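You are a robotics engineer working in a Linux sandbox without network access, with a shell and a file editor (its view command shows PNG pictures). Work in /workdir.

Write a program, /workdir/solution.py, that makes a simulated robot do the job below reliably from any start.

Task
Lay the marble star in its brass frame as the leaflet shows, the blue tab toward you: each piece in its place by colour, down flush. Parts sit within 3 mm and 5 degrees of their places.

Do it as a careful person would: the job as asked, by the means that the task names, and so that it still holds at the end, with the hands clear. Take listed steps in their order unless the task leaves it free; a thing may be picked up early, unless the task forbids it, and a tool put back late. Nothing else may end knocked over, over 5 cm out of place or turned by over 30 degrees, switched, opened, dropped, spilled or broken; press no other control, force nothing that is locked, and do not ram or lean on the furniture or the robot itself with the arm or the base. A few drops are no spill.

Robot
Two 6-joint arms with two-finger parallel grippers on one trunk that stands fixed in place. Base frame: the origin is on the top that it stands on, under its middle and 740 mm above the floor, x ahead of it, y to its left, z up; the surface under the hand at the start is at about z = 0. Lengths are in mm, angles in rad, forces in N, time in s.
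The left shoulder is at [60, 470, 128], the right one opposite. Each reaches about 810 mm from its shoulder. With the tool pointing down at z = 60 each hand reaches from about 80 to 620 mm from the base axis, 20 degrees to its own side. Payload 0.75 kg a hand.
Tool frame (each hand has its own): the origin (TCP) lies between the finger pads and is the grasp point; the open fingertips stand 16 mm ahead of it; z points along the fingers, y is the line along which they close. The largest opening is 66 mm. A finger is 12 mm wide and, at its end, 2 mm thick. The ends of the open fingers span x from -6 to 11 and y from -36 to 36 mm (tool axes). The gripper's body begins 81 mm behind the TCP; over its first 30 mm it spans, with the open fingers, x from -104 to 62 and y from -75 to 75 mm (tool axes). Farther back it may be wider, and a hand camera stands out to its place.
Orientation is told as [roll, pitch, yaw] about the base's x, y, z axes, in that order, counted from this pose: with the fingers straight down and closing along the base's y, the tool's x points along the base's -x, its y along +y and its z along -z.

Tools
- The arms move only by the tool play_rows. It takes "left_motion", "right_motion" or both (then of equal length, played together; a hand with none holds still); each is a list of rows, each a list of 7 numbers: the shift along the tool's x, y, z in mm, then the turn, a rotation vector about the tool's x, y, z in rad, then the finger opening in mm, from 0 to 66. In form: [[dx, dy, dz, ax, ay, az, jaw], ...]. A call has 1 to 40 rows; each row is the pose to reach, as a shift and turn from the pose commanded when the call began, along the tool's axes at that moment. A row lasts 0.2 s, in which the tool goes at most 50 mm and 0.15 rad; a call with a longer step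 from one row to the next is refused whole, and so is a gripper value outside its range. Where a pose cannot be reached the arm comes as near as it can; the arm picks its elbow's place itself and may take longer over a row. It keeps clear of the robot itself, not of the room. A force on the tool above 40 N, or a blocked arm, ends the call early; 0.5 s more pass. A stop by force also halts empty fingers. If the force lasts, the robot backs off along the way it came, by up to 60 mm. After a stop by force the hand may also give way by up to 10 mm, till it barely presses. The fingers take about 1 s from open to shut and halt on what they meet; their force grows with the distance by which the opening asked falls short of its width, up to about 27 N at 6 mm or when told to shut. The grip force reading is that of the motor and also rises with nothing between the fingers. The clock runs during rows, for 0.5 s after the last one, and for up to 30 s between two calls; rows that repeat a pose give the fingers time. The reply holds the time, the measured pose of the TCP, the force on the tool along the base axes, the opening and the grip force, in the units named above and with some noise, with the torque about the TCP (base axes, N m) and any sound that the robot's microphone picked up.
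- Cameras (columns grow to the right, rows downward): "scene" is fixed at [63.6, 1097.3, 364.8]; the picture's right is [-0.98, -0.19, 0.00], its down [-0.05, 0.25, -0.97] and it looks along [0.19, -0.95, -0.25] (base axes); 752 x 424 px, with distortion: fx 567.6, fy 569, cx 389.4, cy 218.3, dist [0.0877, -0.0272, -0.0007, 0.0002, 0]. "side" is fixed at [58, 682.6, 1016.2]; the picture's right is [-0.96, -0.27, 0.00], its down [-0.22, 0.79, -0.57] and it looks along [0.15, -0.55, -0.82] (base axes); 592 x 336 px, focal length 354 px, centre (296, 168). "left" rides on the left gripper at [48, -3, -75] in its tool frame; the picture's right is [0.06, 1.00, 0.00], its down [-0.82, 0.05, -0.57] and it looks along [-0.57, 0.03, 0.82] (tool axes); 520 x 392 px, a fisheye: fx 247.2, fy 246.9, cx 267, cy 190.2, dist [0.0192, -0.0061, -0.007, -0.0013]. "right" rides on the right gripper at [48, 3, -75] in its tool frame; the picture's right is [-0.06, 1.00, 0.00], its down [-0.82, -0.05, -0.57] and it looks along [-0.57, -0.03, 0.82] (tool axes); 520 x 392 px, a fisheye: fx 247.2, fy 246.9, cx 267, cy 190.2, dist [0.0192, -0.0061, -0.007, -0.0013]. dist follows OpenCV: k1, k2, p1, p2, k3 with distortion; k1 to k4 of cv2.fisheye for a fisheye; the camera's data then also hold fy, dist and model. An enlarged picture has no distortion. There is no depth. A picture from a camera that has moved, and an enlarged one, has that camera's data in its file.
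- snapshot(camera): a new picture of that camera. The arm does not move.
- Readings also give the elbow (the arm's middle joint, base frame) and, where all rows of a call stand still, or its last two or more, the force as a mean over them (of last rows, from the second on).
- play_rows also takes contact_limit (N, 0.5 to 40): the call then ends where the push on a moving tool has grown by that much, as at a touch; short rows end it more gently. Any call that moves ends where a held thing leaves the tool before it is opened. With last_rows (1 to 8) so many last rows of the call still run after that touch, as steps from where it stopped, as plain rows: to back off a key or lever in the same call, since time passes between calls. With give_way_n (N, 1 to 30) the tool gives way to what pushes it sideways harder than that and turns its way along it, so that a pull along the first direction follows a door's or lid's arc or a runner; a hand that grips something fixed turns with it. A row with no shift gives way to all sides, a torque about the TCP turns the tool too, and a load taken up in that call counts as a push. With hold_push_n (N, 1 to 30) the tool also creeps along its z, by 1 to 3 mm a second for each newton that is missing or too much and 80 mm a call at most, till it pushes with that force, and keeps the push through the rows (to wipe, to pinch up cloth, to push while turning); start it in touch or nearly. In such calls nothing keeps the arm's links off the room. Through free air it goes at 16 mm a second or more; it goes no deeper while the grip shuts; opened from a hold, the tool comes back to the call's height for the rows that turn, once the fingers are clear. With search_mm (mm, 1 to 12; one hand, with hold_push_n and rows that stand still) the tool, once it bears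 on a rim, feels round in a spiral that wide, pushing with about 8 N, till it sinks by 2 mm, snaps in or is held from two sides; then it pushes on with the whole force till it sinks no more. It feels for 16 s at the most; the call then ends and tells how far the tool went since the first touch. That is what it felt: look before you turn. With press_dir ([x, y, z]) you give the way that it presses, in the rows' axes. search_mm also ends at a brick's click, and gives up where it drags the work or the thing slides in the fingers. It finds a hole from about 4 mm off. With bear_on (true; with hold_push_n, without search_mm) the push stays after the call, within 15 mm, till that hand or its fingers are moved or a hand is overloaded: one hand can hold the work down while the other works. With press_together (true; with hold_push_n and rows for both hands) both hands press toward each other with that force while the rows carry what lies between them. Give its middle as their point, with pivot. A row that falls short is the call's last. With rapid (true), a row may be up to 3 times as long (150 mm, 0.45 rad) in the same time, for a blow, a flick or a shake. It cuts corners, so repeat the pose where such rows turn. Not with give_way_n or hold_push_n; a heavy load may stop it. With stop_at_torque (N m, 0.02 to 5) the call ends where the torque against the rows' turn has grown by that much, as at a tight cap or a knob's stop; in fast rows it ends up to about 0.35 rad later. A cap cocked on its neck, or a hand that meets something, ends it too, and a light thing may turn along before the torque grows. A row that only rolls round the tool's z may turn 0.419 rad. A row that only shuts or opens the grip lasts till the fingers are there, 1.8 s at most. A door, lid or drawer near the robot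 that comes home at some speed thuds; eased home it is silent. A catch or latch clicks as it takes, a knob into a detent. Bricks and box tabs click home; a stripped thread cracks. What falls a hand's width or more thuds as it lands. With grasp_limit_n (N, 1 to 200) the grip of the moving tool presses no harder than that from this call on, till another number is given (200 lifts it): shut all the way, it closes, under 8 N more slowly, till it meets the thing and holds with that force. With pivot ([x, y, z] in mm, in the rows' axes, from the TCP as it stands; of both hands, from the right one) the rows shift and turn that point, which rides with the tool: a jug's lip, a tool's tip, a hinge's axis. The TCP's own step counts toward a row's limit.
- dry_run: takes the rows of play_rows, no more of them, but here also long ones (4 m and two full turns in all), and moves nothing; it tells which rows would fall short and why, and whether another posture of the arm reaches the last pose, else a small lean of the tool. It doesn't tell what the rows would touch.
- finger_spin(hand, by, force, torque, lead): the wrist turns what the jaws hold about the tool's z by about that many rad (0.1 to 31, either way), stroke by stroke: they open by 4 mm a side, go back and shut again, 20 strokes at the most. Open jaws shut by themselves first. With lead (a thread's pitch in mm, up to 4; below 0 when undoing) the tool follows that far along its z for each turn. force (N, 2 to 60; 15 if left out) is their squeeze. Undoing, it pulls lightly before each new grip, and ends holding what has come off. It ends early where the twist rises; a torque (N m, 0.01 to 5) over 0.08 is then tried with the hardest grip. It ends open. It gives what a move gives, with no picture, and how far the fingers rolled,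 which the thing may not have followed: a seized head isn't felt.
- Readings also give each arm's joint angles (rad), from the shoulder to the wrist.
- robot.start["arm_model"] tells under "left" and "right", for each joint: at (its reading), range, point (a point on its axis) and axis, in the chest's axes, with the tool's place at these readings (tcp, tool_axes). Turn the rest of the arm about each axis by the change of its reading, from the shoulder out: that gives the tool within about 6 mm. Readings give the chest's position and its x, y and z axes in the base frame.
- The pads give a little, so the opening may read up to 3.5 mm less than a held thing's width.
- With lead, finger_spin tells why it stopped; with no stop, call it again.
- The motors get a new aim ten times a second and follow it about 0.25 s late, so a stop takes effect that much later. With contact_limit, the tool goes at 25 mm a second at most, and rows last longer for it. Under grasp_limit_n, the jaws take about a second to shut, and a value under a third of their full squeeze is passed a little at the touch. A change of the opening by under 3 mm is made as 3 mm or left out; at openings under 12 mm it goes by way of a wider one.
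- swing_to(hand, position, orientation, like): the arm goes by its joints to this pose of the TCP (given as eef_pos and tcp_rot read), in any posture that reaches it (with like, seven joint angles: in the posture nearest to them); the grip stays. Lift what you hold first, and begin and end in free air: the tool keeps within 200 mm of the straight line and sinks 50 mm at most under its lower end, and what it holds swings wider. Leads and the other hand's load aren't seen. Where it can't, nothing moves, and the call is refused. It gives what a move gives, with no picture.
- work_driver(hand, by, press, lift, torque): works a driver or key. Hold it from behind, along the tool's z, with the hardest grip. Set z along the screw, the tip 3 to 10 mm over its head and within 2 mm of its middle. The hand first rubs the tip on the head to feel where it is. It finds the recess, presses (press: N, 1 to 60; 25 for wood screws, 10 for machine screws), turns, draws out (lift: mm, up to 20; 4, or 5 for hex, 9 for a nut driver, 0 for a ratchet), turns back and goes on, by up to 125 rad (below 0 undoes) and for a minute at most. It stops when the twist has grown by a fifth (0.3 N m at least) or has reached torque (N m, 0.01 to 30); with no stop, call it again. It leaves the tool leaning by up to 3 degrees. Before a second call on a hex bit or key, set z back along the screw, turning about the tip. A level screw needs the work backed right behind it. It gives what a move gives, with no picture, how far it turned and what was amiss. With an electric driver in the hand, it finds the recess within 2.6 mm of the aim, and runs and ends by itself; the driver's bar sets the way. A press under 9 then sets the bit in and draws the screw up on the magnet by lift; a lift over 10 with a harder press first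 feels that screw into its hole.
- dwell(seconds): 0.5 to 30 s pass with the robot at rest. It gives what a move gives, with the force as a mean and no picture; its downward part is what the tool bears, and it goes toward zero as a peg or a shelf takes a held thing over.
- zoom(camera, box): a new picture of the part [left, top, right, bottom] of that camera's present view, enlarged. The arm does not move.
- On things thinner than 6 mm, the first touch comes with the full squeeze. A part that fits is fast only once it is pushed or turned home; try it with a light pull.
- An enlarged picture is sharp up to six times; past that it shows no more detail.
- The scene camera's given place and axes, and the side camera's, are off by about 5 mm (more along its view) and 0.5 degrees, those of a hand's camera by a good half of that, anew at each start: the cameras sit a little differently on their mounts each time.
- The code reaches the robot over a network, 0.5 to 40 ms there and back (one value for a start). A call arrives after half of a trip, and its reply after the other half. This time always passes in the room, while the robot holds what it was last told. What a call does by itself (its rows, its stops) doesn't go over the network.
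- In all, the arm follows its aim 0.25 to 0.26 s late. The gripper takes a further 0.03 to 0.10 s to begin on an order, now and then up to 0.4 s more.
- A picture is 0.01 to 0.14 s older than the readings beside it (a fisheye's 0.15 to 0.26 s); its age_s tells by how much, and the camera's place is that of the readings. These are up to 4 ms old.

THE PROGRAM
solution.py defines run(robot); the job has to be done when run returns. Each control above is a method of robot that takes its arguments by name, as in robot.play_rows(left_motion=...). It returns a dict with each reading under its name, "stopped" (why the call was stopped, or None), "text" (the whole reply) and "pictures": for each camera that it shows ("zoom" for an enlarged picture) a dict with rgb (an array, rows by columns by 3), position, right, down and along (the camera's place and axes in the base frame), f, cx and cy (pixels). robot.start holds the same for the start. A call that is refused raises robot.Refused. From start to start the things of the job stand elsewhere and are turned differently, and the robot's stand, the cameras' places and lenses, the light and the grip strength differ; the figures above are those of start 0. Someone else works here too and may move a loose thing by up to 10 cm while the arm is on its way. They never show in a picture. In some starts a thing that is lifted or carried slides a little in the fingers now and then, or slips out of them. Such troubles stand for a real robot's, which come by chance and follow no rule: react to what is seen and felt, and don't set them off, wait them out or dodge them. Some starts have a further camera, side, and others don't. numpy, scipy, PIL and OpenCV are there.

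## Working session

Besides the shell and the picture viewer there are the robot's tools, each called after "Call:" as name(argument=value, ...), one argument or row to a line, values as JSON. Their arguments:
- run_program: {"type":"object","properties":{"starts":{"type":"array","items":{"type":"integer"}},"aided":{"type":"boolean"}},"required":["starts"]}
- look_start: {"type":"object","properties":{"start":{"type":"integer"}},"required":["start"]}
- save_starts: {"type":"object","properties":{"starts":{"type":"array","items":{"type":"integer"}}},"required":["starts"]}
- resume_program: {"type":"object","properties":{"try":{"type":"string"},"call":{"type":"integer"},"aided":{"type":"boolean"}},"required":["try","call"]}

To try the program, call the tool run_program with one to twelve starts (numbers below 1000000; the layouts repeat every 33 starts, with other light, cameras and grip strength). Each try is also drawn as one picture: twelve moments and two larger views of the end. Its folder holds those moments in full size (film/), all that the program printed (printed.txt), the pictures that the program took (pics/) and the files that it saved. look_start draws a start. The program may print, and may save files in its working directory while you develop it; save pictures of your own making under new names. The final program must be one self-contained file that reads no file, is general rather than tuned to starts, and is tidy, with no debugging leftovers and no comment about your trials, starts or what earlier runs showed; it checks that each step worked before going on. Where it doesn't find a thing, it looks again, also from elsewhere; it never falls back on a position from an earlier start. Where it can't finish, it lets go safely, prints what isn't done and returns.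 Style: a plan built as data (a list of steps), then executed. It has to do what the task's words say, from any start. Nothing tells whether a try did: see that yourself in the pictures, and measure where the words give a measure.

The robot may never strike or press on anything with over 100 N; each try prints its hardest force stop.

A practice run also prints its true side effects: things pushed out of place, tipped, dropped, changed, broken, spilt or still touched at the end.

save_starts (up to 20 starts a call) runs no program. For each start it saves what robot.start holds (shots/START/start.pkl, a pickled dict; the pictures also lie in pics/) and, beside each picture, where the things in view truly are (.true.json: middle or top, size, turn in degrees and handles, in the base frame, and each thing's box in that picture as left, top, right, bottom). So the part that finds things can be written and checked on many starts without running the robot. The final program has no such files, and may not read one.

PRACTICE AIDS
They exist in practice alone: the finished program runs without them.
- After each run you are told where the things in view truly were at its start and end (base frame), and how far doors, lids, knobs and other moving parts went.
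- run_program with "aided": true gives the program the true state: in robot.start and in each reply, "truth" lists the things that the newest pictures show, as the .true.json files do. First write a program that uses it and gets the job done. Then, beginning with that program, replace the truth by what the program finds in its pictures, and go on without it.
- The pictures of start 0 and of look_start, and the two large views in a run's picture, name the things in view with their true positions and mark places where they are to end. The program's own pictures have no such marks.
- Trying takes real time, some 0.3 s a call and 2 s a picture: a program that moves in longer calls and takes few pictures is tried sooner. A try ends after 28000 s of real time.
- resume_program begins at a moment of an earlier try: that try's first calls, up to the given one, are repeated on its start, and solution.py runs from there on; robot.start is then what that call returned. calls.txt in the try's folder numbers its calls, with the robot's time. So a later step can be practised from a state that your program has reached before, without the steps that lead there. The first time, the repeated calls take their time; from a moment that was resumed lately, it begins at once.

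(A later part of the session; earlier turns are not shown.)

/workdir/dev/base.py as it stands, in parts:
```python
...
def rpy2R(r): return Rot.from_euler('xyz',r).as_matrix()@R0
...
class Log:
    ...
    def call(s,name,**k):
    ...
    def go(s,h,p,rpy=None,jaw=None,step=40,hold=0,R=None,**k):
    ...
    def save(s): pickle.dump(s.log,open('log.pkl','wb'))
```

```bash
cd /workdir; ls runs/005_start0 runs/005_start0/pics; head -80 runs/005_start0/printed.txt | cut -c1-170; python3 -c "
from PIL import Image
import glob
fs=sorted(f for f in glob.glob('runs/005_start0/pics/*.png') if '000_' not in f)
W=Image.new('RGB',(520*3,400*3))
for k,f in enumerate(fs[:9]): W.paste(Image.open(f),(520*(k%3),400*(k//3)))
W.save('view/z.png')"
```

```text
runs/005_start0:
calls.txt
film
film.png
log.pkl
pics
printed.txt
solution.py

runs/005_start0/pics:
000_left.json
000_left.png
000_right.json
000_right.png
000_scene.json
000_scene.png
000_side.json
000_side.png
002_left.json
002_left.png
005_left.json
005_left.png
006_zoom.json
006_zoom.png
008_left.json
008_left.png
010_left.json
010_left.png
013_left.json
013_left.png
014_zoom.json
014_zoom.png
a t 3.1 err [-1.3  0.3 -2.7] [ 0.8  -0.17 -0.11] [1.026, 0.361, 0.0, 1.079, -0.01, 1.714, 1.021] [-7.8, 12.8, -8.6] wall 1.20 []
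t: 3.1
left_eef_pos: [298.7, 80.3, 227.3]
left_tcp_rot: [0.014, -0.003, -0.002]
left_ft_force: [-7.8, 12.8, -8.6]
left_mean force: [-7.33, 11.55, -6.42]
left_torque: [-0.33, -0.08, -0.01]
left_finger_gap: 66.0
left_grip_force: 0.1
left_joint angles: [1.026, 0.361, 0.0, 1.079, -0.01, 1.714, 1.021]
left_elbow: [144.0, 332.0, 388.0]
right_eef_pos: [309.2, -282.0, 334.9]
right_tcp_rot: [-0.009, 0.008, 0.002]
right_ft_force: [4.5, 3.0, 5.4]
right_mean force: [5.38, 3.51, 6.36]
right_torque: [-0.11, 0.2, 0.02]
right_finger_gap: 66.0
right_grip_force: 0.0
right_joint angles: [0.648, -0.089, 0.0, 1.311, -0.002, 1.934, 0.644]
right_elbow: [86.0, -450.1, 432.0]
left joints allow a turn about the tool's z of: [4.014, -1.92]
chest position: [0.0, 0.1, 128.2]
chest axes: [[1.0, 0.0, 0.0], [0.0, 1.0, 0.0], [0.0, 0.0, 1.0]]
snap t 3.1 err [-1.3  0.3 -2.7] [ 0.8  -0.17 -0.11] [1.026, 0.361, 0.0, 1.079, -0.01, 1.714, 1.021] [-7.8, 12.8, -8.6] wall 0.85 
taken
leaf t 5.1 err [  1.2  -0.3 -11.5] [1.62 0.04 0.16] [1.306, 0.265, 0.0, 1.508, -0.716, 1.269, 1.484] [3.7, -14.8, 1.6] wall 0.63 []
zoom t 5.1 err [  1.2  -0.3 -11.5] [1.62 0.04 0.16] [1.306, 0.265, 0.0, 1.508, -0.716, 1.269, 1.484] [3.7, -14.8, 1.6] wall 0.85 
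down t 7.8 err [ 1.9  1.4 -3.3] [ 0.91 -0.57  0.14] [0.86, 0.593, 0.0, 0.88, 0.393, 1.984, 0.967] [-12.9, 14.2, -7.1] wall 0.82 []
b t 9.5 err [  2.7   1.4 -10.3] [ 1.6   0.4  -0.12] [0.946, 0.482, 0.0, 1.281, -0.01, 1.407, 0.946] [9.8, -12.2, -0.5] wall 0.55 []
c t 10.9 err [2.3 1.6 0.5] [ 0.4  -0.52  0.  ] [0.948, 0.496, 0.0, 1.391, -0.01, 1.255, 0.949] [1.7, -1.0, 3.9] wall 0.50 []
step 0 1 t 11.6 err [ 0.4  1.7 -1.9] [ 0.63 -0.4   0.  ] [0.948, 0.501, 0.0, 1.391, -0.012, 1.255, 0.949] [-3.9, 4.4, 1.9] wall 0.26 []
step 0 1 t 12.3 err [ 0.   2.5 -2.6] [ 0.69 -0.29  0.  ] [0.944, 0.503, 0.0, 1.391, -0.012, 1.255, 0.948] [-6.0, 8.2, 0.0] wall 0.28 []
step 0 1 t 13.0 err [ 0.   2.8 -3.2] [ 0.69 -0.29  0.  ] [0.941, 0.506, 0.0, 1.388, -0.012, 1.257, 0.944] [-8.3, 11.9, -1.4] wall 0.27 []
step 0 1 t 13.7 err [ 0.   3.  -3.4] [ 0.69 -0.29  0.  ] [0.939, 0.508, 0.0, 1.384, -0.012, 1.257, 0.941] [-9.6, 11.6, -1.6] wall 0.26 []
step 0 1 t 14.4 err [-1.   2.5 -2.5] [ 0.8  -0.29  0.  ] [0.939, 0.511, 0.0, 1.377, -0.012, 1.262, 0.941] [-8.9, 10.8, -1.1] wall 0.25 []
step 0 -1 t 15.2 err [ 0.9  2.7 -2.6] [ 0.8  -0.29  0.  ] [0.937, 0.511, 0.0, 1.377, -0.012, 1.264, 0.941] [-5.4, 5.7, 1.2] wall 0.25 []
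step 0 -1 t 15.8 err [ 2.4  2.6 -2.6] [ 0.8  -0.29  0.  ] [0.937, 0.511, 0.0, 1.375, -0.012, 1.264, 0.941] [-2.2, 2.6, 1.0] wall 0.24 []
step 0 -1 t 16.6 err [ 2.8  1.8 -2.8] [ 0.8  -0.29  0.  ] [0.941, 0.511, 0.0, 1.377, -0.012, 1.264, 0.942] [2.8, -2.1, 1.2] wall 0.27 []
step 0 -1 t 17.3 err [ 3.2  2.  -3.5] [ 0.92 -0.17  0.  ] [0.942, 0.511, 0.0, 1.381, -0.012, 1.262, 0.944] [5.2, -6.7, 2.5] wall 0.61 []
step 0 -1 t 18.0 err [ 3.2  2.5 -5.5] [ 1.09 -0.11  0.  ] [0.944, 0.511, 0.0, 1.386, -0.012, 1.258, 0.948] [5.5, -7.7, 1.7] wall 0.28 []
step 0 -1 t 18.7 err [ 3.1  3.  -7. ] [ 1.2   0.11 -0.  ] [0.946, 0.511, 0.0, 1.391, -0.012, 1.257, 0.949] [7.3, -10.1, 1.0] wall 0.25 []
step 0 -1 t 19.4 err [ 3.   2.2 -7.7] [ 1.32  0.11 -0.  ] [0.949, 0.511, 0.0, 1.395, -0.012, 1.255, 0.953] [7.7, -10.7, 0.0] wall 0.27 []
step 0 -1 t 20.1 err [ 2.9  3.3 -9.4] [ 1.49  0.17 -0.  ] [0.951, 0.511, 0.0, 1.401, -0.012, 1.253, 0.955] [8.7, -12.7, 0.1] wall 0.26 []
step 0 -1 t 20.8 err [  2.7   3.3 -10.7] [ 1.6   0.29 -0.  ] [0.955, 0.51, 0.0, 1.407, -0.012, 1.251, 0.958] [9.4, -13.4, -1.5] wall 0.24 []
step 0 -1 t 21.5 err [  2.4   2.7 -11.9] [ 1.6   0.29 -0.  ] [0.958, 0.51, 0.0, 1.41, -0.012, 1.248, 0.962] [9.7, -14.0, -0.6] wall 0.25 []
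step 0 1 t 22.2 err [  0.5   3.1 -12. ] [ 1.72  0.29 -0.  ] [0.958, 0.51, 0.0, 1.414, -0.012, 1.248, 0.962] [5.1, -8.1, -2.9] wall 0.25 []
step 0 1 t 22.9 err [ -1.    3.1 -11.8] [ 1.72  0.29 -0.  ] [0.958, 0.508, 0.0, 1.414, -0.012, 1.248, 0.962] [2.8, -5.0, -3.4] wall 0.72 []
step 0 1 t 23.6 err [ -1.5   3.7 -11.6] [ 1.6   0.29 -0.  ] [0.956, 0.508, 0.0, 1.414, -0.012, 1.248, 0.96] [-1.8, 1.4, -5.1] wall 0.31 []
step 0 1 t 24.3 err [ -1.3   3.5 -10.3] [ 1.49  0.23 -0.  ] [0.953, 0.508, 0.0, 1.408, -0.012, 1.248, 0.956] [-3.4, 4.0, -5.2] wall 0.28 []
step 0 1 t 25.1 err [-0.6  3.2 -8.6] [1.32 0.   0.  ] [0.951, 0.508, 0.0, 1.403, -0.012, 1.25, 0.955] [-5.4, 6.5, -3.5] wall 0.27 []
step 1 1 t 25.8 err [ 0.1  2.3 -8.3] [1.32 0.   0.  ] [0.948, 0.508, 0.0, 1.401, -0.012, 1.251, 0.951] [-0.4, 0.4, -0.6] wall 0.26 []
step 1 1 t 26.5 err [ 0.4  1.  -8.2] [1.32 0.   0.  ] [0.948, 0.508, 0.0, 1.401, -0.012, 1.251, 0.951] [5.6, -8.0, 0.9] wall 0.26 []
step 1 1 t 27.2 err [  0.5   1.5 -10.2] [ 1.49  0.17 -0.  ] [0.946, 0.508, 0.0, 1.408, -0.012, 1.248, 0.948] [8.6, -12.4, 0.0] wall 0.25 []
step 1 1 t 27.9 err [  0.1   1.4 -11.9] [ 1.6   0.29 -0.  ] [0.944, 0.508, 0.0, 1.415, -0.012, 1.246, 0.948] [10.1, -14.0, -1.9] wall 0.25 []
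step 1 1 t 28.6 err [  0.    1.4 -12.8] [ 1.72  0.4  -0.01] [0.942, 0.506, 0.0, 1.422, -0.012, 1.241, 0.946] [9.6, -15.4, -2.2] wall 0.69 []
step 1 -1 t 29.3 err [  0.    2.9 -12.7] [ 1.72  0.29 -0.  ] [0.942, 0.504, 0.0, 1.422, -0.012, 1.241, 0.946] [3.2, -4.6, -4.8] wall 0.24 []
step 1 -1 t 30.0 err [  0.    4.4 -12.4] [ 1.72  0.29 -0.  ] [0.942, 0.504, 0.0, 1.422, -0.012, 1.243, 0.946] [-2.0, 2.5, -6.6] wall 0.24 []
step 1 -1 t 30.7 err [  1.3   4.4 -10. ] [ 1.38  0.11 -0.  ] [0.942, 0.504, 0.0, 1.414, -0.012, 1.244, 0.946] [-2.9, 4.9, -4.8] wall 0.28 []
step 1 -1 t 31.4 err [ 1.9  5.  -8.3] [1.32 0.   0.  ] [0.942, 0.504, 0.0, 1.408, -0.012, 1.248, 0.946] [-4.2, 7.0, -4.0] wall 0.27 []
step 1 -1 t 32.1 err [ 2.   4.9 -7.1] [ 1.09 -0.11  0.  ] [0.944, 0.504, 0.0, 1.403, -0.012, 1.25, 0.948] [-5.1, 8.0, -2.3] wall 0.27 []
step 1 -1 t 32.8 err [ 1.9  4.6 -5.3] [ 0.92 -0.17  0.  ] [0.946, 0.504, 0.0, 1.396, -0.012, 1.251, 0.949] [-7.2, 10.9, -1.3] wall 0.29 []
step 1 -1 t 33.5 err [ 1.5  4.  -3.5] [ 0.8  -0.29  0.  ] [0.949, 0.504, 0.0, 1.389, -0.012, 1.255, 0.953] [-8.6, 12.3, -0.4] wall 0.27 []
step 1 -1 t 34.2 err [ 2.   3.8 -3.3] [ 0.8  -0.29  0.  ] [0.949, 0.51, 0.0, 1.381, -0.012, 1.26, 0.953] [-8.2, 12.5, -1.8] wall 0.70 []
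step 1 -1 t 35.0 err [ 1.5  4.9 -2.7] [ 0.8  -0.29  0.  ] [0.953, 0.511, 0.0, 1.377, -0.012, 1.264, 0.955] [-7.6, 11.7, -1.5] wall 0.28 []
step 1 -1 t 35.7 err [ 1.6  5.7 -2.9] [ 0.8  -0.29  0.  ] [0.953, 0.513, 0.0, 1.374, -0.012, 1.264, 0.956] [-9.5, 13.1, -2.0] wall 0.27 []
step 1 1 t 36.4 err [ 1.   3.6 -3. ] [ 0.8  -0.29  0.  ] [0.955, 0.513, 0.0, 1.374, -0.012, 1.264, 0.958] [-2.7, 3.3, 1.2] wall 0.30 []
step 1 1 t 37.1 err [ 1.   2.2 -3.1] [ 0.8  -0.29  0.  ] [0.955, 0.513, 0.0, 1.374, -0.012, 1.264, 0.958] [0.2, -1.3, 1.2] wall 0.29 []
step 1 1 t 37.8 err [ 0.8  1.  -3.5] [ 0.92 -0.29  0.  ] [0.955, 0.513, 0.0, 1.375, -0.012, 1.264, 0.958] [4.1, -6.2, 3.3] wall 0.24 []
step 1 1 t 38.5 err [ 1.1  1.4 -5.5] [ 1.09 -0.11  0.  ] [0.951, 0.513, 0.0, 1.384, -0.012, 1.26, 0.955] [4.4, -8.7, 2.5] wall 0.25 []
step 1 1 t 39.2 err [ 0.2  1.7 -8.5] [1.32 0.   0.  ] [0.951, 0.513, 0.0, 1.393, -0.012, 1.253, 0.955] [6.7, -9.7, 1.1] wall 0.26 []
step 2 1 t 39.9 err [  0.5   2.1 -10. ] [1.32 0.   0.  ] [0.949, 0.513, 0.0, 1.395, -0.012, 1.253, 0.953] [3.0, -5.7, -1.9] wall 0.60 []
step 2 1 t 40.6 err [ -0.1   2.8 -11.2] [ 1.49  0.11 -0.  ] [0.949, 0.513, 0.0, 1.395, -0.012, 1.258, 0.953] [1.5, -0.2, -3.8] wall 0.26 []
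step 2 1 t 41.3 err [ -0.3   3.6 -12.2] [ 1.66  0.29 -0.  ] [0.949, 0.513, 0.0, 1.393, -0.012, 1.265, 0.953] [-3.2, 2.4, -6.0] wall 0.23 []
step 2 1 t 42.0 err [ -0.2   3.5 -12.5] [ 1.66  0.29 -0.  ] [0.949, 0.513, 0.0, 1.389, -0.012, 1.269, 0.953] [-1.6, 1.5, -6.0] wall 0.26 []
step 2 1 t 42.7 err [  0.    3.1 -13. ] [ 1.66  0.29 -0.  ] [0.949, 0.511, 0.0, 1.386, -0.012, 1.272, 0.953] [-2.4, 2.3, -5.0] wall 0.28 []
step 2 -1 t 43.5 err [  0.1   3.  -11.3] [ 1.66  0.29 -0.  ] [0.949, 0.511, 0.0, 1.386, -0.012, 1.272, 0.953] [3.8, -5.2, -2.3] wall 0.28 []
step 2 -1 t 44.1 err [ 0.3  2.7 -9.7] [ 1.6   0.17 -0.  ] [0.949, 0.511, 0.0, 1.386, -0.012, 1.271, 0.953] [3.4, -5.9, -2.1] wall 0.28 []
step 2 -1 t 44.9 err [ 0.7  2.3 -8.3] [ 1.38  0.11 -0.  ] [0.949, 0.511, 0.0, 1.386, -0.012, 1.267, 0.953] [3.1, -5.3, 0.0] wall 0.29 []
step 2 -1 t 45.6 err [ 1.3  1.3 -6.6] [ 1.2  -0.11  0.  ] [0.949, 0.511, 0.0, 1.386, -0.012, 1.262, 0.953] [5.3, -7.8, 1.2] wall 0.61 []
step 2 -1 t 46.3 err [ 1.8  1.5 -5.1] [ 1.09 -0.11  0.  ] [0.948, 0.511, 0.0, 1.386, -0.012, 1.258, 0.951] [3.9, -7.1, 2.6] wall 0.26 []
```

View /workdir/view/z.png

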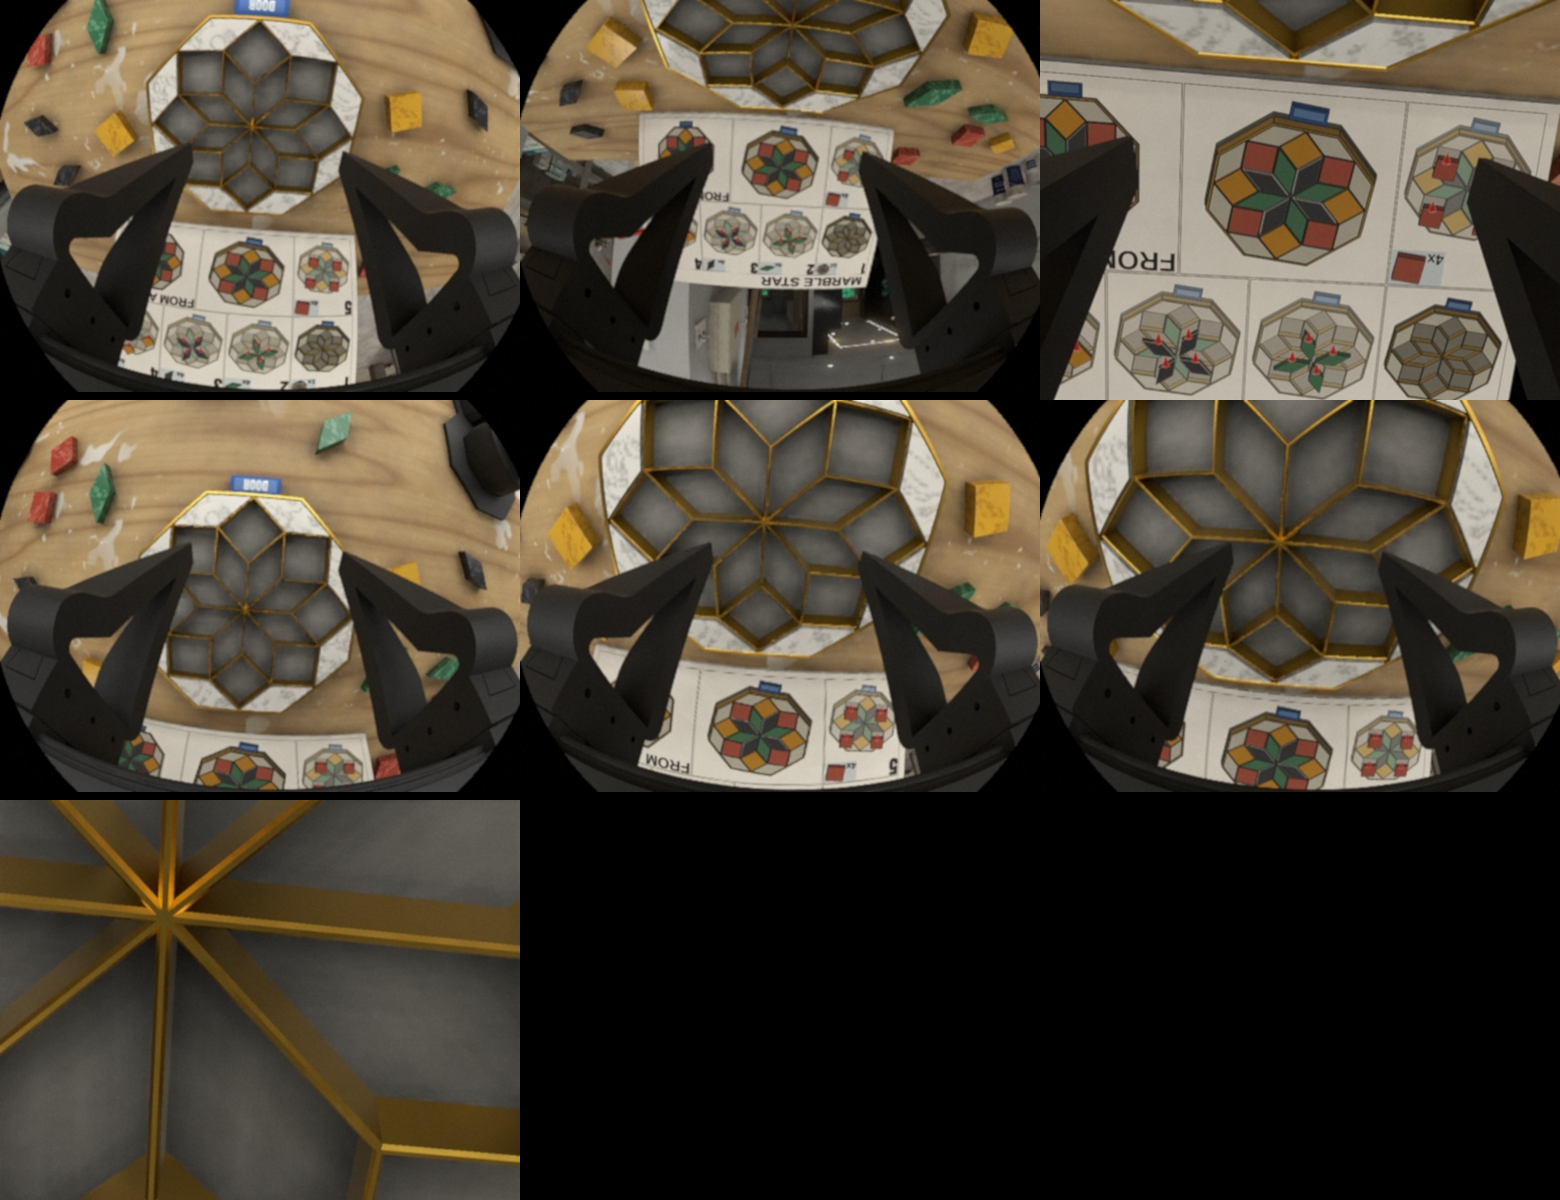

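```bash
cd /workdir; cat > dev/kin.py <<'E'
import numpy as np
from scipy.spatial.transform import Rotation as Rot
J6=[0,1,3,4,5,6]
class Kin:
    def __init__(s,start,h):
        m=start['arm_model'][h]
        s.q0=np.array(m['at'])[J6]; s.pt=np.array(m['point'])[J6]+[0,0,128.]
        s.ax=np.array(m['axis'])[J6]; s.ax/=np.linalg.norm(s.ax,axis=1,keepdims=True)
        s.p=np.array(m['tcp'])+[0,0,128.]; u,_,v=np.linalg.svd(np.array(m['tool_axes']).T); s.R=u@v
        s.rng=np.array(m['range'])[J6]
    def fk(s,q,full=False):
        R=np.eye(3); t=np.zeros(3); A=[];P=[]
        for j in range(6):
            A.append(R@s.ax[j]);P.append(R@s.pt[j]+t)
            Q=Rot.from_rotvec(s.ax[j]*(q[j]-s.q0[j])).as_matrix()
            t=t+R@(s.pt[j]-Q@s.pt[j]); R=R@Q
        p=R@s.p+t; R=R@s.R
        if full:
            A=np.array(A);P=np.array(P)
            return p,R,np.vstack([np.cross(A,p-P).T,A.T]),A,P
        return p,R
    def ik(s,p,R,q):
        q=np.array(q,float)
        for _ in range(30):
            p1,R1,J,_,_=s.fk(q,True)
            e=np.r_[p-p1,Rot.from_matrix(R@R1.T).as_rotvec()]
            d=np.linalg.solve(J,e); q+=d*min(1,0.3/(abs(d).max()+1e-12))
            if abs(d).max()<1e-7: break
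        return q
E
cd dev; python3 -c "
from base import *; from kin import *
np.set_printoptions(suppress=True,linewidth=200,precision=2)
log=pickle.load(open('../runs/005_start0/log.pkl','rb'))
K=Kin(log[0][2],'left'); pq=None
for n,k,d in log[1:]:
    if n!='play_rows': continue
    q=np.array(d['left_joint angles'])[J6]
    p,R=K.fk(q); pm=np.array(d['left_eef_pos']); Rm=rpy2R(d['left_tcp_rot'])
    qm=K.ik(pm,Rm,q); qc=K.ik(*d['cmd']['left'],q)
    if pq is not None: print(np.round((qm-q)*1e3).astype(int),'e',np.round((qm-qc)*1e3,1),'dq',np.round((qm-pq)*1e3,1))
    pq=qm
" | head -48
```

```text
[0 0 1 0 0 0] e [ 0.1 24.5  3.5 -7.1  2.4  3.6] dq [ 280.2  -95.5  430.3 -706.8 -444.4  462.6]
[ 1  0  0 -2  0  1] e [  1.2   3.8   1.3 -17.3  -0.4   2. ] dq [-444.5  327.6 -628.9 1107.3  715.4 -515.7]
[ 0 -2  1  0 -1 -1] e [ -1.8  27.9 -10.6 -10.9   9.4  -2. ] dq [  85.1 -112.8  402.8 -401.5 -578.1  -23.1]
[-1  0  0 -1  0  1] e [ -1.1  -0.1  -1.5 -12.    2.1   2.7] dq [   0.7   15.7  108.7   -1.1 -150.8    4.5]
[ 0 -1  1  0 -1  2] e [  2.3   1.5   4.2 -12.7  -0.8   6.3] dq [ 0.8  4.5  0.8 -0.7 -0.9  1.1]
[ 0  0  0  1  0 -1] e [  1.6   0.6   8.1 -11.7  -1.9   5.2] dq [-3.3  2.1 -1.1  1.1  0.9 -3.6]
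[ 1 -1  0  1 -2  0] e [  1.2   0.5  10.5 -11.7  -4.2   4.9] dq [-2.9  2.8 -2.6 -0.  -0.2 -2.9]
[ 0  0  1  1 -1  0] e [  0.9   0.1  11.8 -11.7  -5.1   4.6] dq [-2.8  2.6 -3.8 -0.   1.1 -2.8]
[ 0 -1  0  0  1  1] e [  3.7  -0.4   9.6 -12.9  -0.8   7.7] dq [ 0.3  2.4 -7.3 -1.2  6.5  0.6]
[ 1  0  0  0 -1  0] e [  0.3   2.9   4.2 -12.9   1.2   4.3] dq [-0.9  0.4 -0.3 -0.  -0.1 -0.9]
[ 1  0  2  0 -1  0] e [ -2.1   6.2  -1.3 -12.9   3.5   1.9] dq [ 0.1  0.3 -0.5  0.   0.2  0.1]
[ 0  0  0  0 -2  2] e [ -1.8   9.4  -5.9 -12.9   5.    2.2] dq [ 2.8  0.2  0.3  0.  -0.5  2.8]
[ 1  0 -2  0  1  1] e [ -2.9  12.2  -8.3 -12.4   7.3   1. ] dq [ 1.4 -0.1  2.6  0.5  0.3  1.3]
[ 1  0  1 -1  0  0] e [ -3.1  15.1  -6.2 -13.4   5.3   1.1] dq [ 2.3 -0.   7.1 -1.  -4.   2.7]
[0 0 1 1 0 0] e [ -4.5  17.9  -5.5 -11.2   5.8  -0.9] dq [ 1.2 -0.1  5.5  2.2 -1.4  0.5]
[ 1  1 -2  0  2  0] e [ -2.9  21.8  -9.5 -12.4   7.7   1. ] dq [ 4.1  1.   0.9 -1.1 -0.2  4.5]
[ 1 -1  2 -1 -1  0] e [ -3.7  22.6  -4.8 -13.3   5.2   0.6] dq [ 1.8 -2.   9.5 -1.  -4.4  2.1]
[0 0 0 0 0 0] e [ -3.6  25.6  -5.2 -12.8   5.4   0.6] dq [ 2.7  0.1  4.4  0.6 -1.7  2.5]
[ 0  0  2  0 -2 -1] e [ -2.4  28.1  -5.1 -12.7   2.8   1.8] dq [ 3.8 -0.4  4.9  0.1 -4.5  3.8]
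[ 1 -1 -1 -1 -1  1] e [  0.9  24.6   1.1 -13.9   1.7   5.4] dq [ 0.7 -0.6  1.5 -1.2  0.8  1.1]
[ 1  1 -1 -1  0  1] e [  3.5  21.5   5.6 -13.8   0.3   8. ] dq [ 0.  -0.2 -0.3  0.   0.5 -0. ]
[ 0  0  0  0 -2 -1] e [  3.1  17.6  11.5 -12.7  -3.3   7.3] dq [-2.9 -1.   1.   1.1 -1.7 -3.3]
[0 1 0 0 1 0] e [  2.9  15.5  10.4 -12.4  -2.3   6.9] dq [-2.8  0.7 -5.9  0.3  2.9 -2.9]
[ 0  0 -1 -1  0 -1] e [  2.7  12.4   9.5 -14.1  -3.1   7.3] dq [-2.7 -0.1 -5.8 -1.7  1.2 -2.2]
[ 1  0  1 -1  0  1] e [  2.6  15.8   2.7 -14.1   0.2   7.2] dq [-1.9 -0.6 -0.  -0.   0.6 -1.9]
[ 0  0  1 -1  0  1] e [  3.7  19.8  -4.4 -14.1   3.3   8.3] dq [-0.7 -0.1 -0.2 -0.   0.3 -0.7]
[-1  0  1 -1  0  0] e [  2.7  23.8  -3.9 -13.5   3.    7.1] dq [-2.9 -0.   7.2  0.6 -3.  -3.1]
[ 0 -1  1  0 -2 -1] e [  3.3  27.2  -3.5 -13.1   2.    7.6] dq [-1.2 -0.6  7.1  0.4 -3.7 -1.3]
[ 0  0  0  0  2 -1] e [  3.3  29.9  -4.8 -12.7   3.3   7.5] dq [-1.9 -1.2  5.3  0.4 -1.3 -2. ]
[ 1  1  1 -2  0  0] e [  2.1  25.    3.  -14.4  -0.8   6.9] dq [ 0.7 -0.9  1.1 -1.7 -1.4  1.3]
[ 1  1  0 -2 -1  0] e [  0.3  20.7   9.3 -14.3  -2.7   5. ] dq [ 0.  -0.4 -0.4  0.   0.8 -0. ]
[ 0  0  1 -1  0 -1] e [ -2.4  15.9   8.7 -13.2  -3.9   2. ] dq [-0.8 -0.8 -7.3  1.1  1.5 -1.2]
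[ 0  0  1 -2  0  0] e [ -3.7  12.1   9.  -14.3  -2.5   0.9] dq [ 0.5  0.2 -6.4 -1.1  4.2  0.8]
[ 0  0  1 -1 -2 -1] e [ -4.1   8.2  11.3 -13.5  -5.2   0.3] dq [ 1.5  0.1 -4.5  0.8  0.   1.2]
[0 1 1 0 1 0] e [ -3.9   4.7  10.8 -12.4  -4.2   0.1] dq [ 2.   0.6 -7.3  1.   3.8  1.6]
[ 0  2  0  0  1 -1] e [ -2.3   1.6   9.7 -12.8  -2.8   1.8] dq [ 3.4  1.  -8.1 -0.4  4.3  3.5]
[ 2  1 -2  0  1  0] e [ -2.9   2.8   6.8 -12.8  -1.2   1.1] dq [ 1.2  5.4 -9.8  0.   4.5  1.1]
[-1  0  1  0 -2  0] e [ -3.4  -1.8  12.7 -12.8  -2.3   0.6] dq [ 1.3 -0.5 -1.2  0.   1.7  1.3]
[ 0  0  0  0 -1 -1] e [ -4.5  -3.7  16.5 -12.8  -4.3  -0.5] dq [ 0.7  2.3 -3.3  0.   0.9  0.7]
[-1  1  0  0 -1 -1] e [ -1.    1.1   8.8 -12.8  -1.3   3. ] dq [ 1.7  0.6 -0.6  0.   0.1  1.7]
[-1  0  0  0 -1 -1] e [  0.7   5.    2.4 -12.8   1.1   4.7] dq [-0.1 -0.2  0.6 -0.  -0.5 -0.1]
[ 0  1  0 -1 -1  0] e [  3.    9.5  -3.7 -14.    4.4   7.3] dq [ 0.5  0.3  0.9 -1.2  0.5  0.8]
[ 1  1 -2 -1  1  0] e [  1.7  14.   -4.3 -13.3   4.6   5.9] dq [-3.1  0.4  6.3  0.7 -2.6 -3.2]
[ 0  1  0 -1  1  0] e [  3.2  17.9  -0.2 -14.1   1.    7.7] dq [-0.4 -0.2 11.  -0.8 -6.4 -0. ]
[ 1  0 -2 -1  1  1] e [  2.2  19.    3.2 -14.1  -3.5   6.7] dq [-1.  -0.5  0.9 -0.  -0.4 -1. ]
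[ 1 -1 -1 -2  0  1] e [  2.4  19.6   6.4 -14.2  -3.7   6.9] dq [ 0.2 -1.   0.7 -0.1  3.9  0.2]
[ 0 -1  0 -1 -2  0] e [  1.5  20.9   7.8 -13.4  -2.2   5.6] dq [-0.9 -0.3 -1.1  0.7  5.6 -1.2]
[ 0 -2  1 -1 -2 -1] e [  1.4  21.6   7.7 -13.4  -2.8   5.5] dq [-0.  -0.9 -2.7  0.   3.6 -0.1]
```

```bash
cd /workdir; cat > dev/exp2.py <<'E'
def run(robot):
    L=Log(robot); h='left'
    L.call('zoom',camera='scene',box=[275,240,335,290])
    L.call('zoom',camera='scene',box=[375,235,440,285])
    L.call('zoom',camera='scene',box=[305,310,380,365])
    L.call('zoom',camera='scene',box=[110,335,185,390])
    L.go(h,[330,80,230],[0,0,0],hold=2)
    L.go(h,[410,80,75],[0,0,0],hold=2)
    L.call('snapshot',camera=h)
    L.call('zoom',camera=h,box=[215,150,305,220])
    L.call('zoom',camera=h,box=[215,60,305,130])
    L.go(h,[270,80,75],[0,0,0],hold=2)
    L.call('snapshot',camera=h)
    L.call('zoom',camera=h,box=[205,80,315,160])
    L.go(h,[270,80,100],[0,0,0],hold=2)
    L.go(h,[424,390,100],[0,0,0],hold=2)
    L.go(h,[424,390,50],[0,0,0],hold=2)
    L.call('snapshot',camera=h)
    L.call('zoom',camera=h,box=[150,70,380,190])
    rng=np.random.default_rng(0)
    L.go(h,[400,300,150],[0,0,0],hold=2)
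    for h,sg in(('left',1),('right',-1)):
        L.go(h,[330,80,200],[0,0,0],hold=2)
        for i in range(22):
            L.go(h,[rng.uniform(250,390),rng.uniform(0,160),rng.uniform(80,170)],[rng.normal()*.06,rng.normal()*.06,rng.uniform(-1.3,1.3)-0.4*sg],hold=2)
            L.call('snapshot',camera=h)
        L.go(h,[330,80,200],[0,0,0]); L.go(h,[330,400*sg,200],[0,0,0])
    L.save()
E
cat dev/base.py dev/exp2.py > solution.py
```

```text
(no output)
```

Call:
run_program(
  starts=[0],
  aided=true,
)

```text
start 0: the program ran to its end; ended at 127 s after 112 calls; force stops 0; side effects: none; picture: runs/006_start0/film.png
truly, at the start (base frame, mm): green marble diamond middle [110.0, 164.0, 9.0], turned 148.0 degrees; black marble diamond middle [566.0, -311.0, 9.0], turned -105.0 degrees; green marble diamond middle [424.0, 390.0, 9.0], turned -76.0 degrees; black marble diamond middle [347.0, -294.0, 9.0], turned -107.0 degrees; green marble diamond middle [418.0, 263.0, 9.0], turned -41.0 degrees; black marble diamond middle [443.0, -258.0, 9.0], turned 114.0 degrees; green marble diamond middle [209.0, -137.0, 9.0], turned -176.0 degrees; black marble diamond middle [268.0, 414.0, 9.0], turned 52.0 degrees; yellow marble square middle [301.0, 269.0, 9.0], turned -160.0 degrees; red marble square middle [137.0, -240.0, 9.0], turned 21.0 degrees; yellow marble square middle [366.0, -125.0, 9.0], turned -58.0 degrees; red marble square middle [498.0, 405.0, 9.0], turned -85.0 degrees; yellow marble square middle [470.0, -141.0, 9.0], turned -98.0 degrees; red marble square middle [615.0, 330.0, 9.0], turned 94.0 degrees; yellow marble square middle [493.0, 510.0, 9.0], turned 62.0 degrees; red marble square middle [219.0, -269.0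, 9.0], turned -97.0 degrees
truly, at the end (base frame, mm): green marble diamond middle [110.0, 164.0, 9.0], turned 148.0 degrees; black marble diamond middle [566.0, -311.0, 9.0], turned -105.0 degrees; green marble diamond middle [424.0, 390.0, 9.0], turned -76.0 degrees; black marble diamond middle [347.0, -294.0, 9.0], turned -107.0 degrees; green marble diamond middle [418.0, 263.0, 9.0], turned -41.0 degrees; black marble diamond middle [443.0, -258.0, 9.0], turned 114.0 degrees; green marble diamond middle [209.0, -137.0, 9.0], turned -176.0 degrees; black marble diamond middle [268.0, 414.0, 9.0], turned 52.0 degrees; yellow marble square middle [301.0, 269.0, 9.0], turned -160.0 degrees; red marble square middle [137.0, -240.0, 9.0], turned 21.0 degrees; yellow marble square middle [366.0, -125.0, 9.0], turned -58.0 degrees; red marble square middle [498.0, 405.0, 9.0], turned -85.0 degrees; yellow marble square middle [470.0, -141.0, 9.0], turned -98.0 degrees; red marble square middle [615.0, 330.0, 9.0], turned 94.0 degrees; yellow marble square middle [493.0, 510.0, 9.0], turned 62.0 degrees; red marble square middle [219.0, -269.0, 9.0], turned -97.0 degrees
```

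```bash
cd /workdir; python3 -c "
from PIL import Image
import glob
fs=sorted(f for f in glob.glob('runs/006_start0/pics/*zoom.png'))
W=Image.new('RGB',(520*4,430*2))
for k,f in enumerate(fs[:8]):
    i=Image.open(f); i.thumbnail((520,430),Image.LANCZOS); W.paste(i,(520*(k%4),430*(k//4)))
W.point(lambda v:int(255*(v/255)**0.75)).save('view/z.png')"
```

```text
(no output)
```

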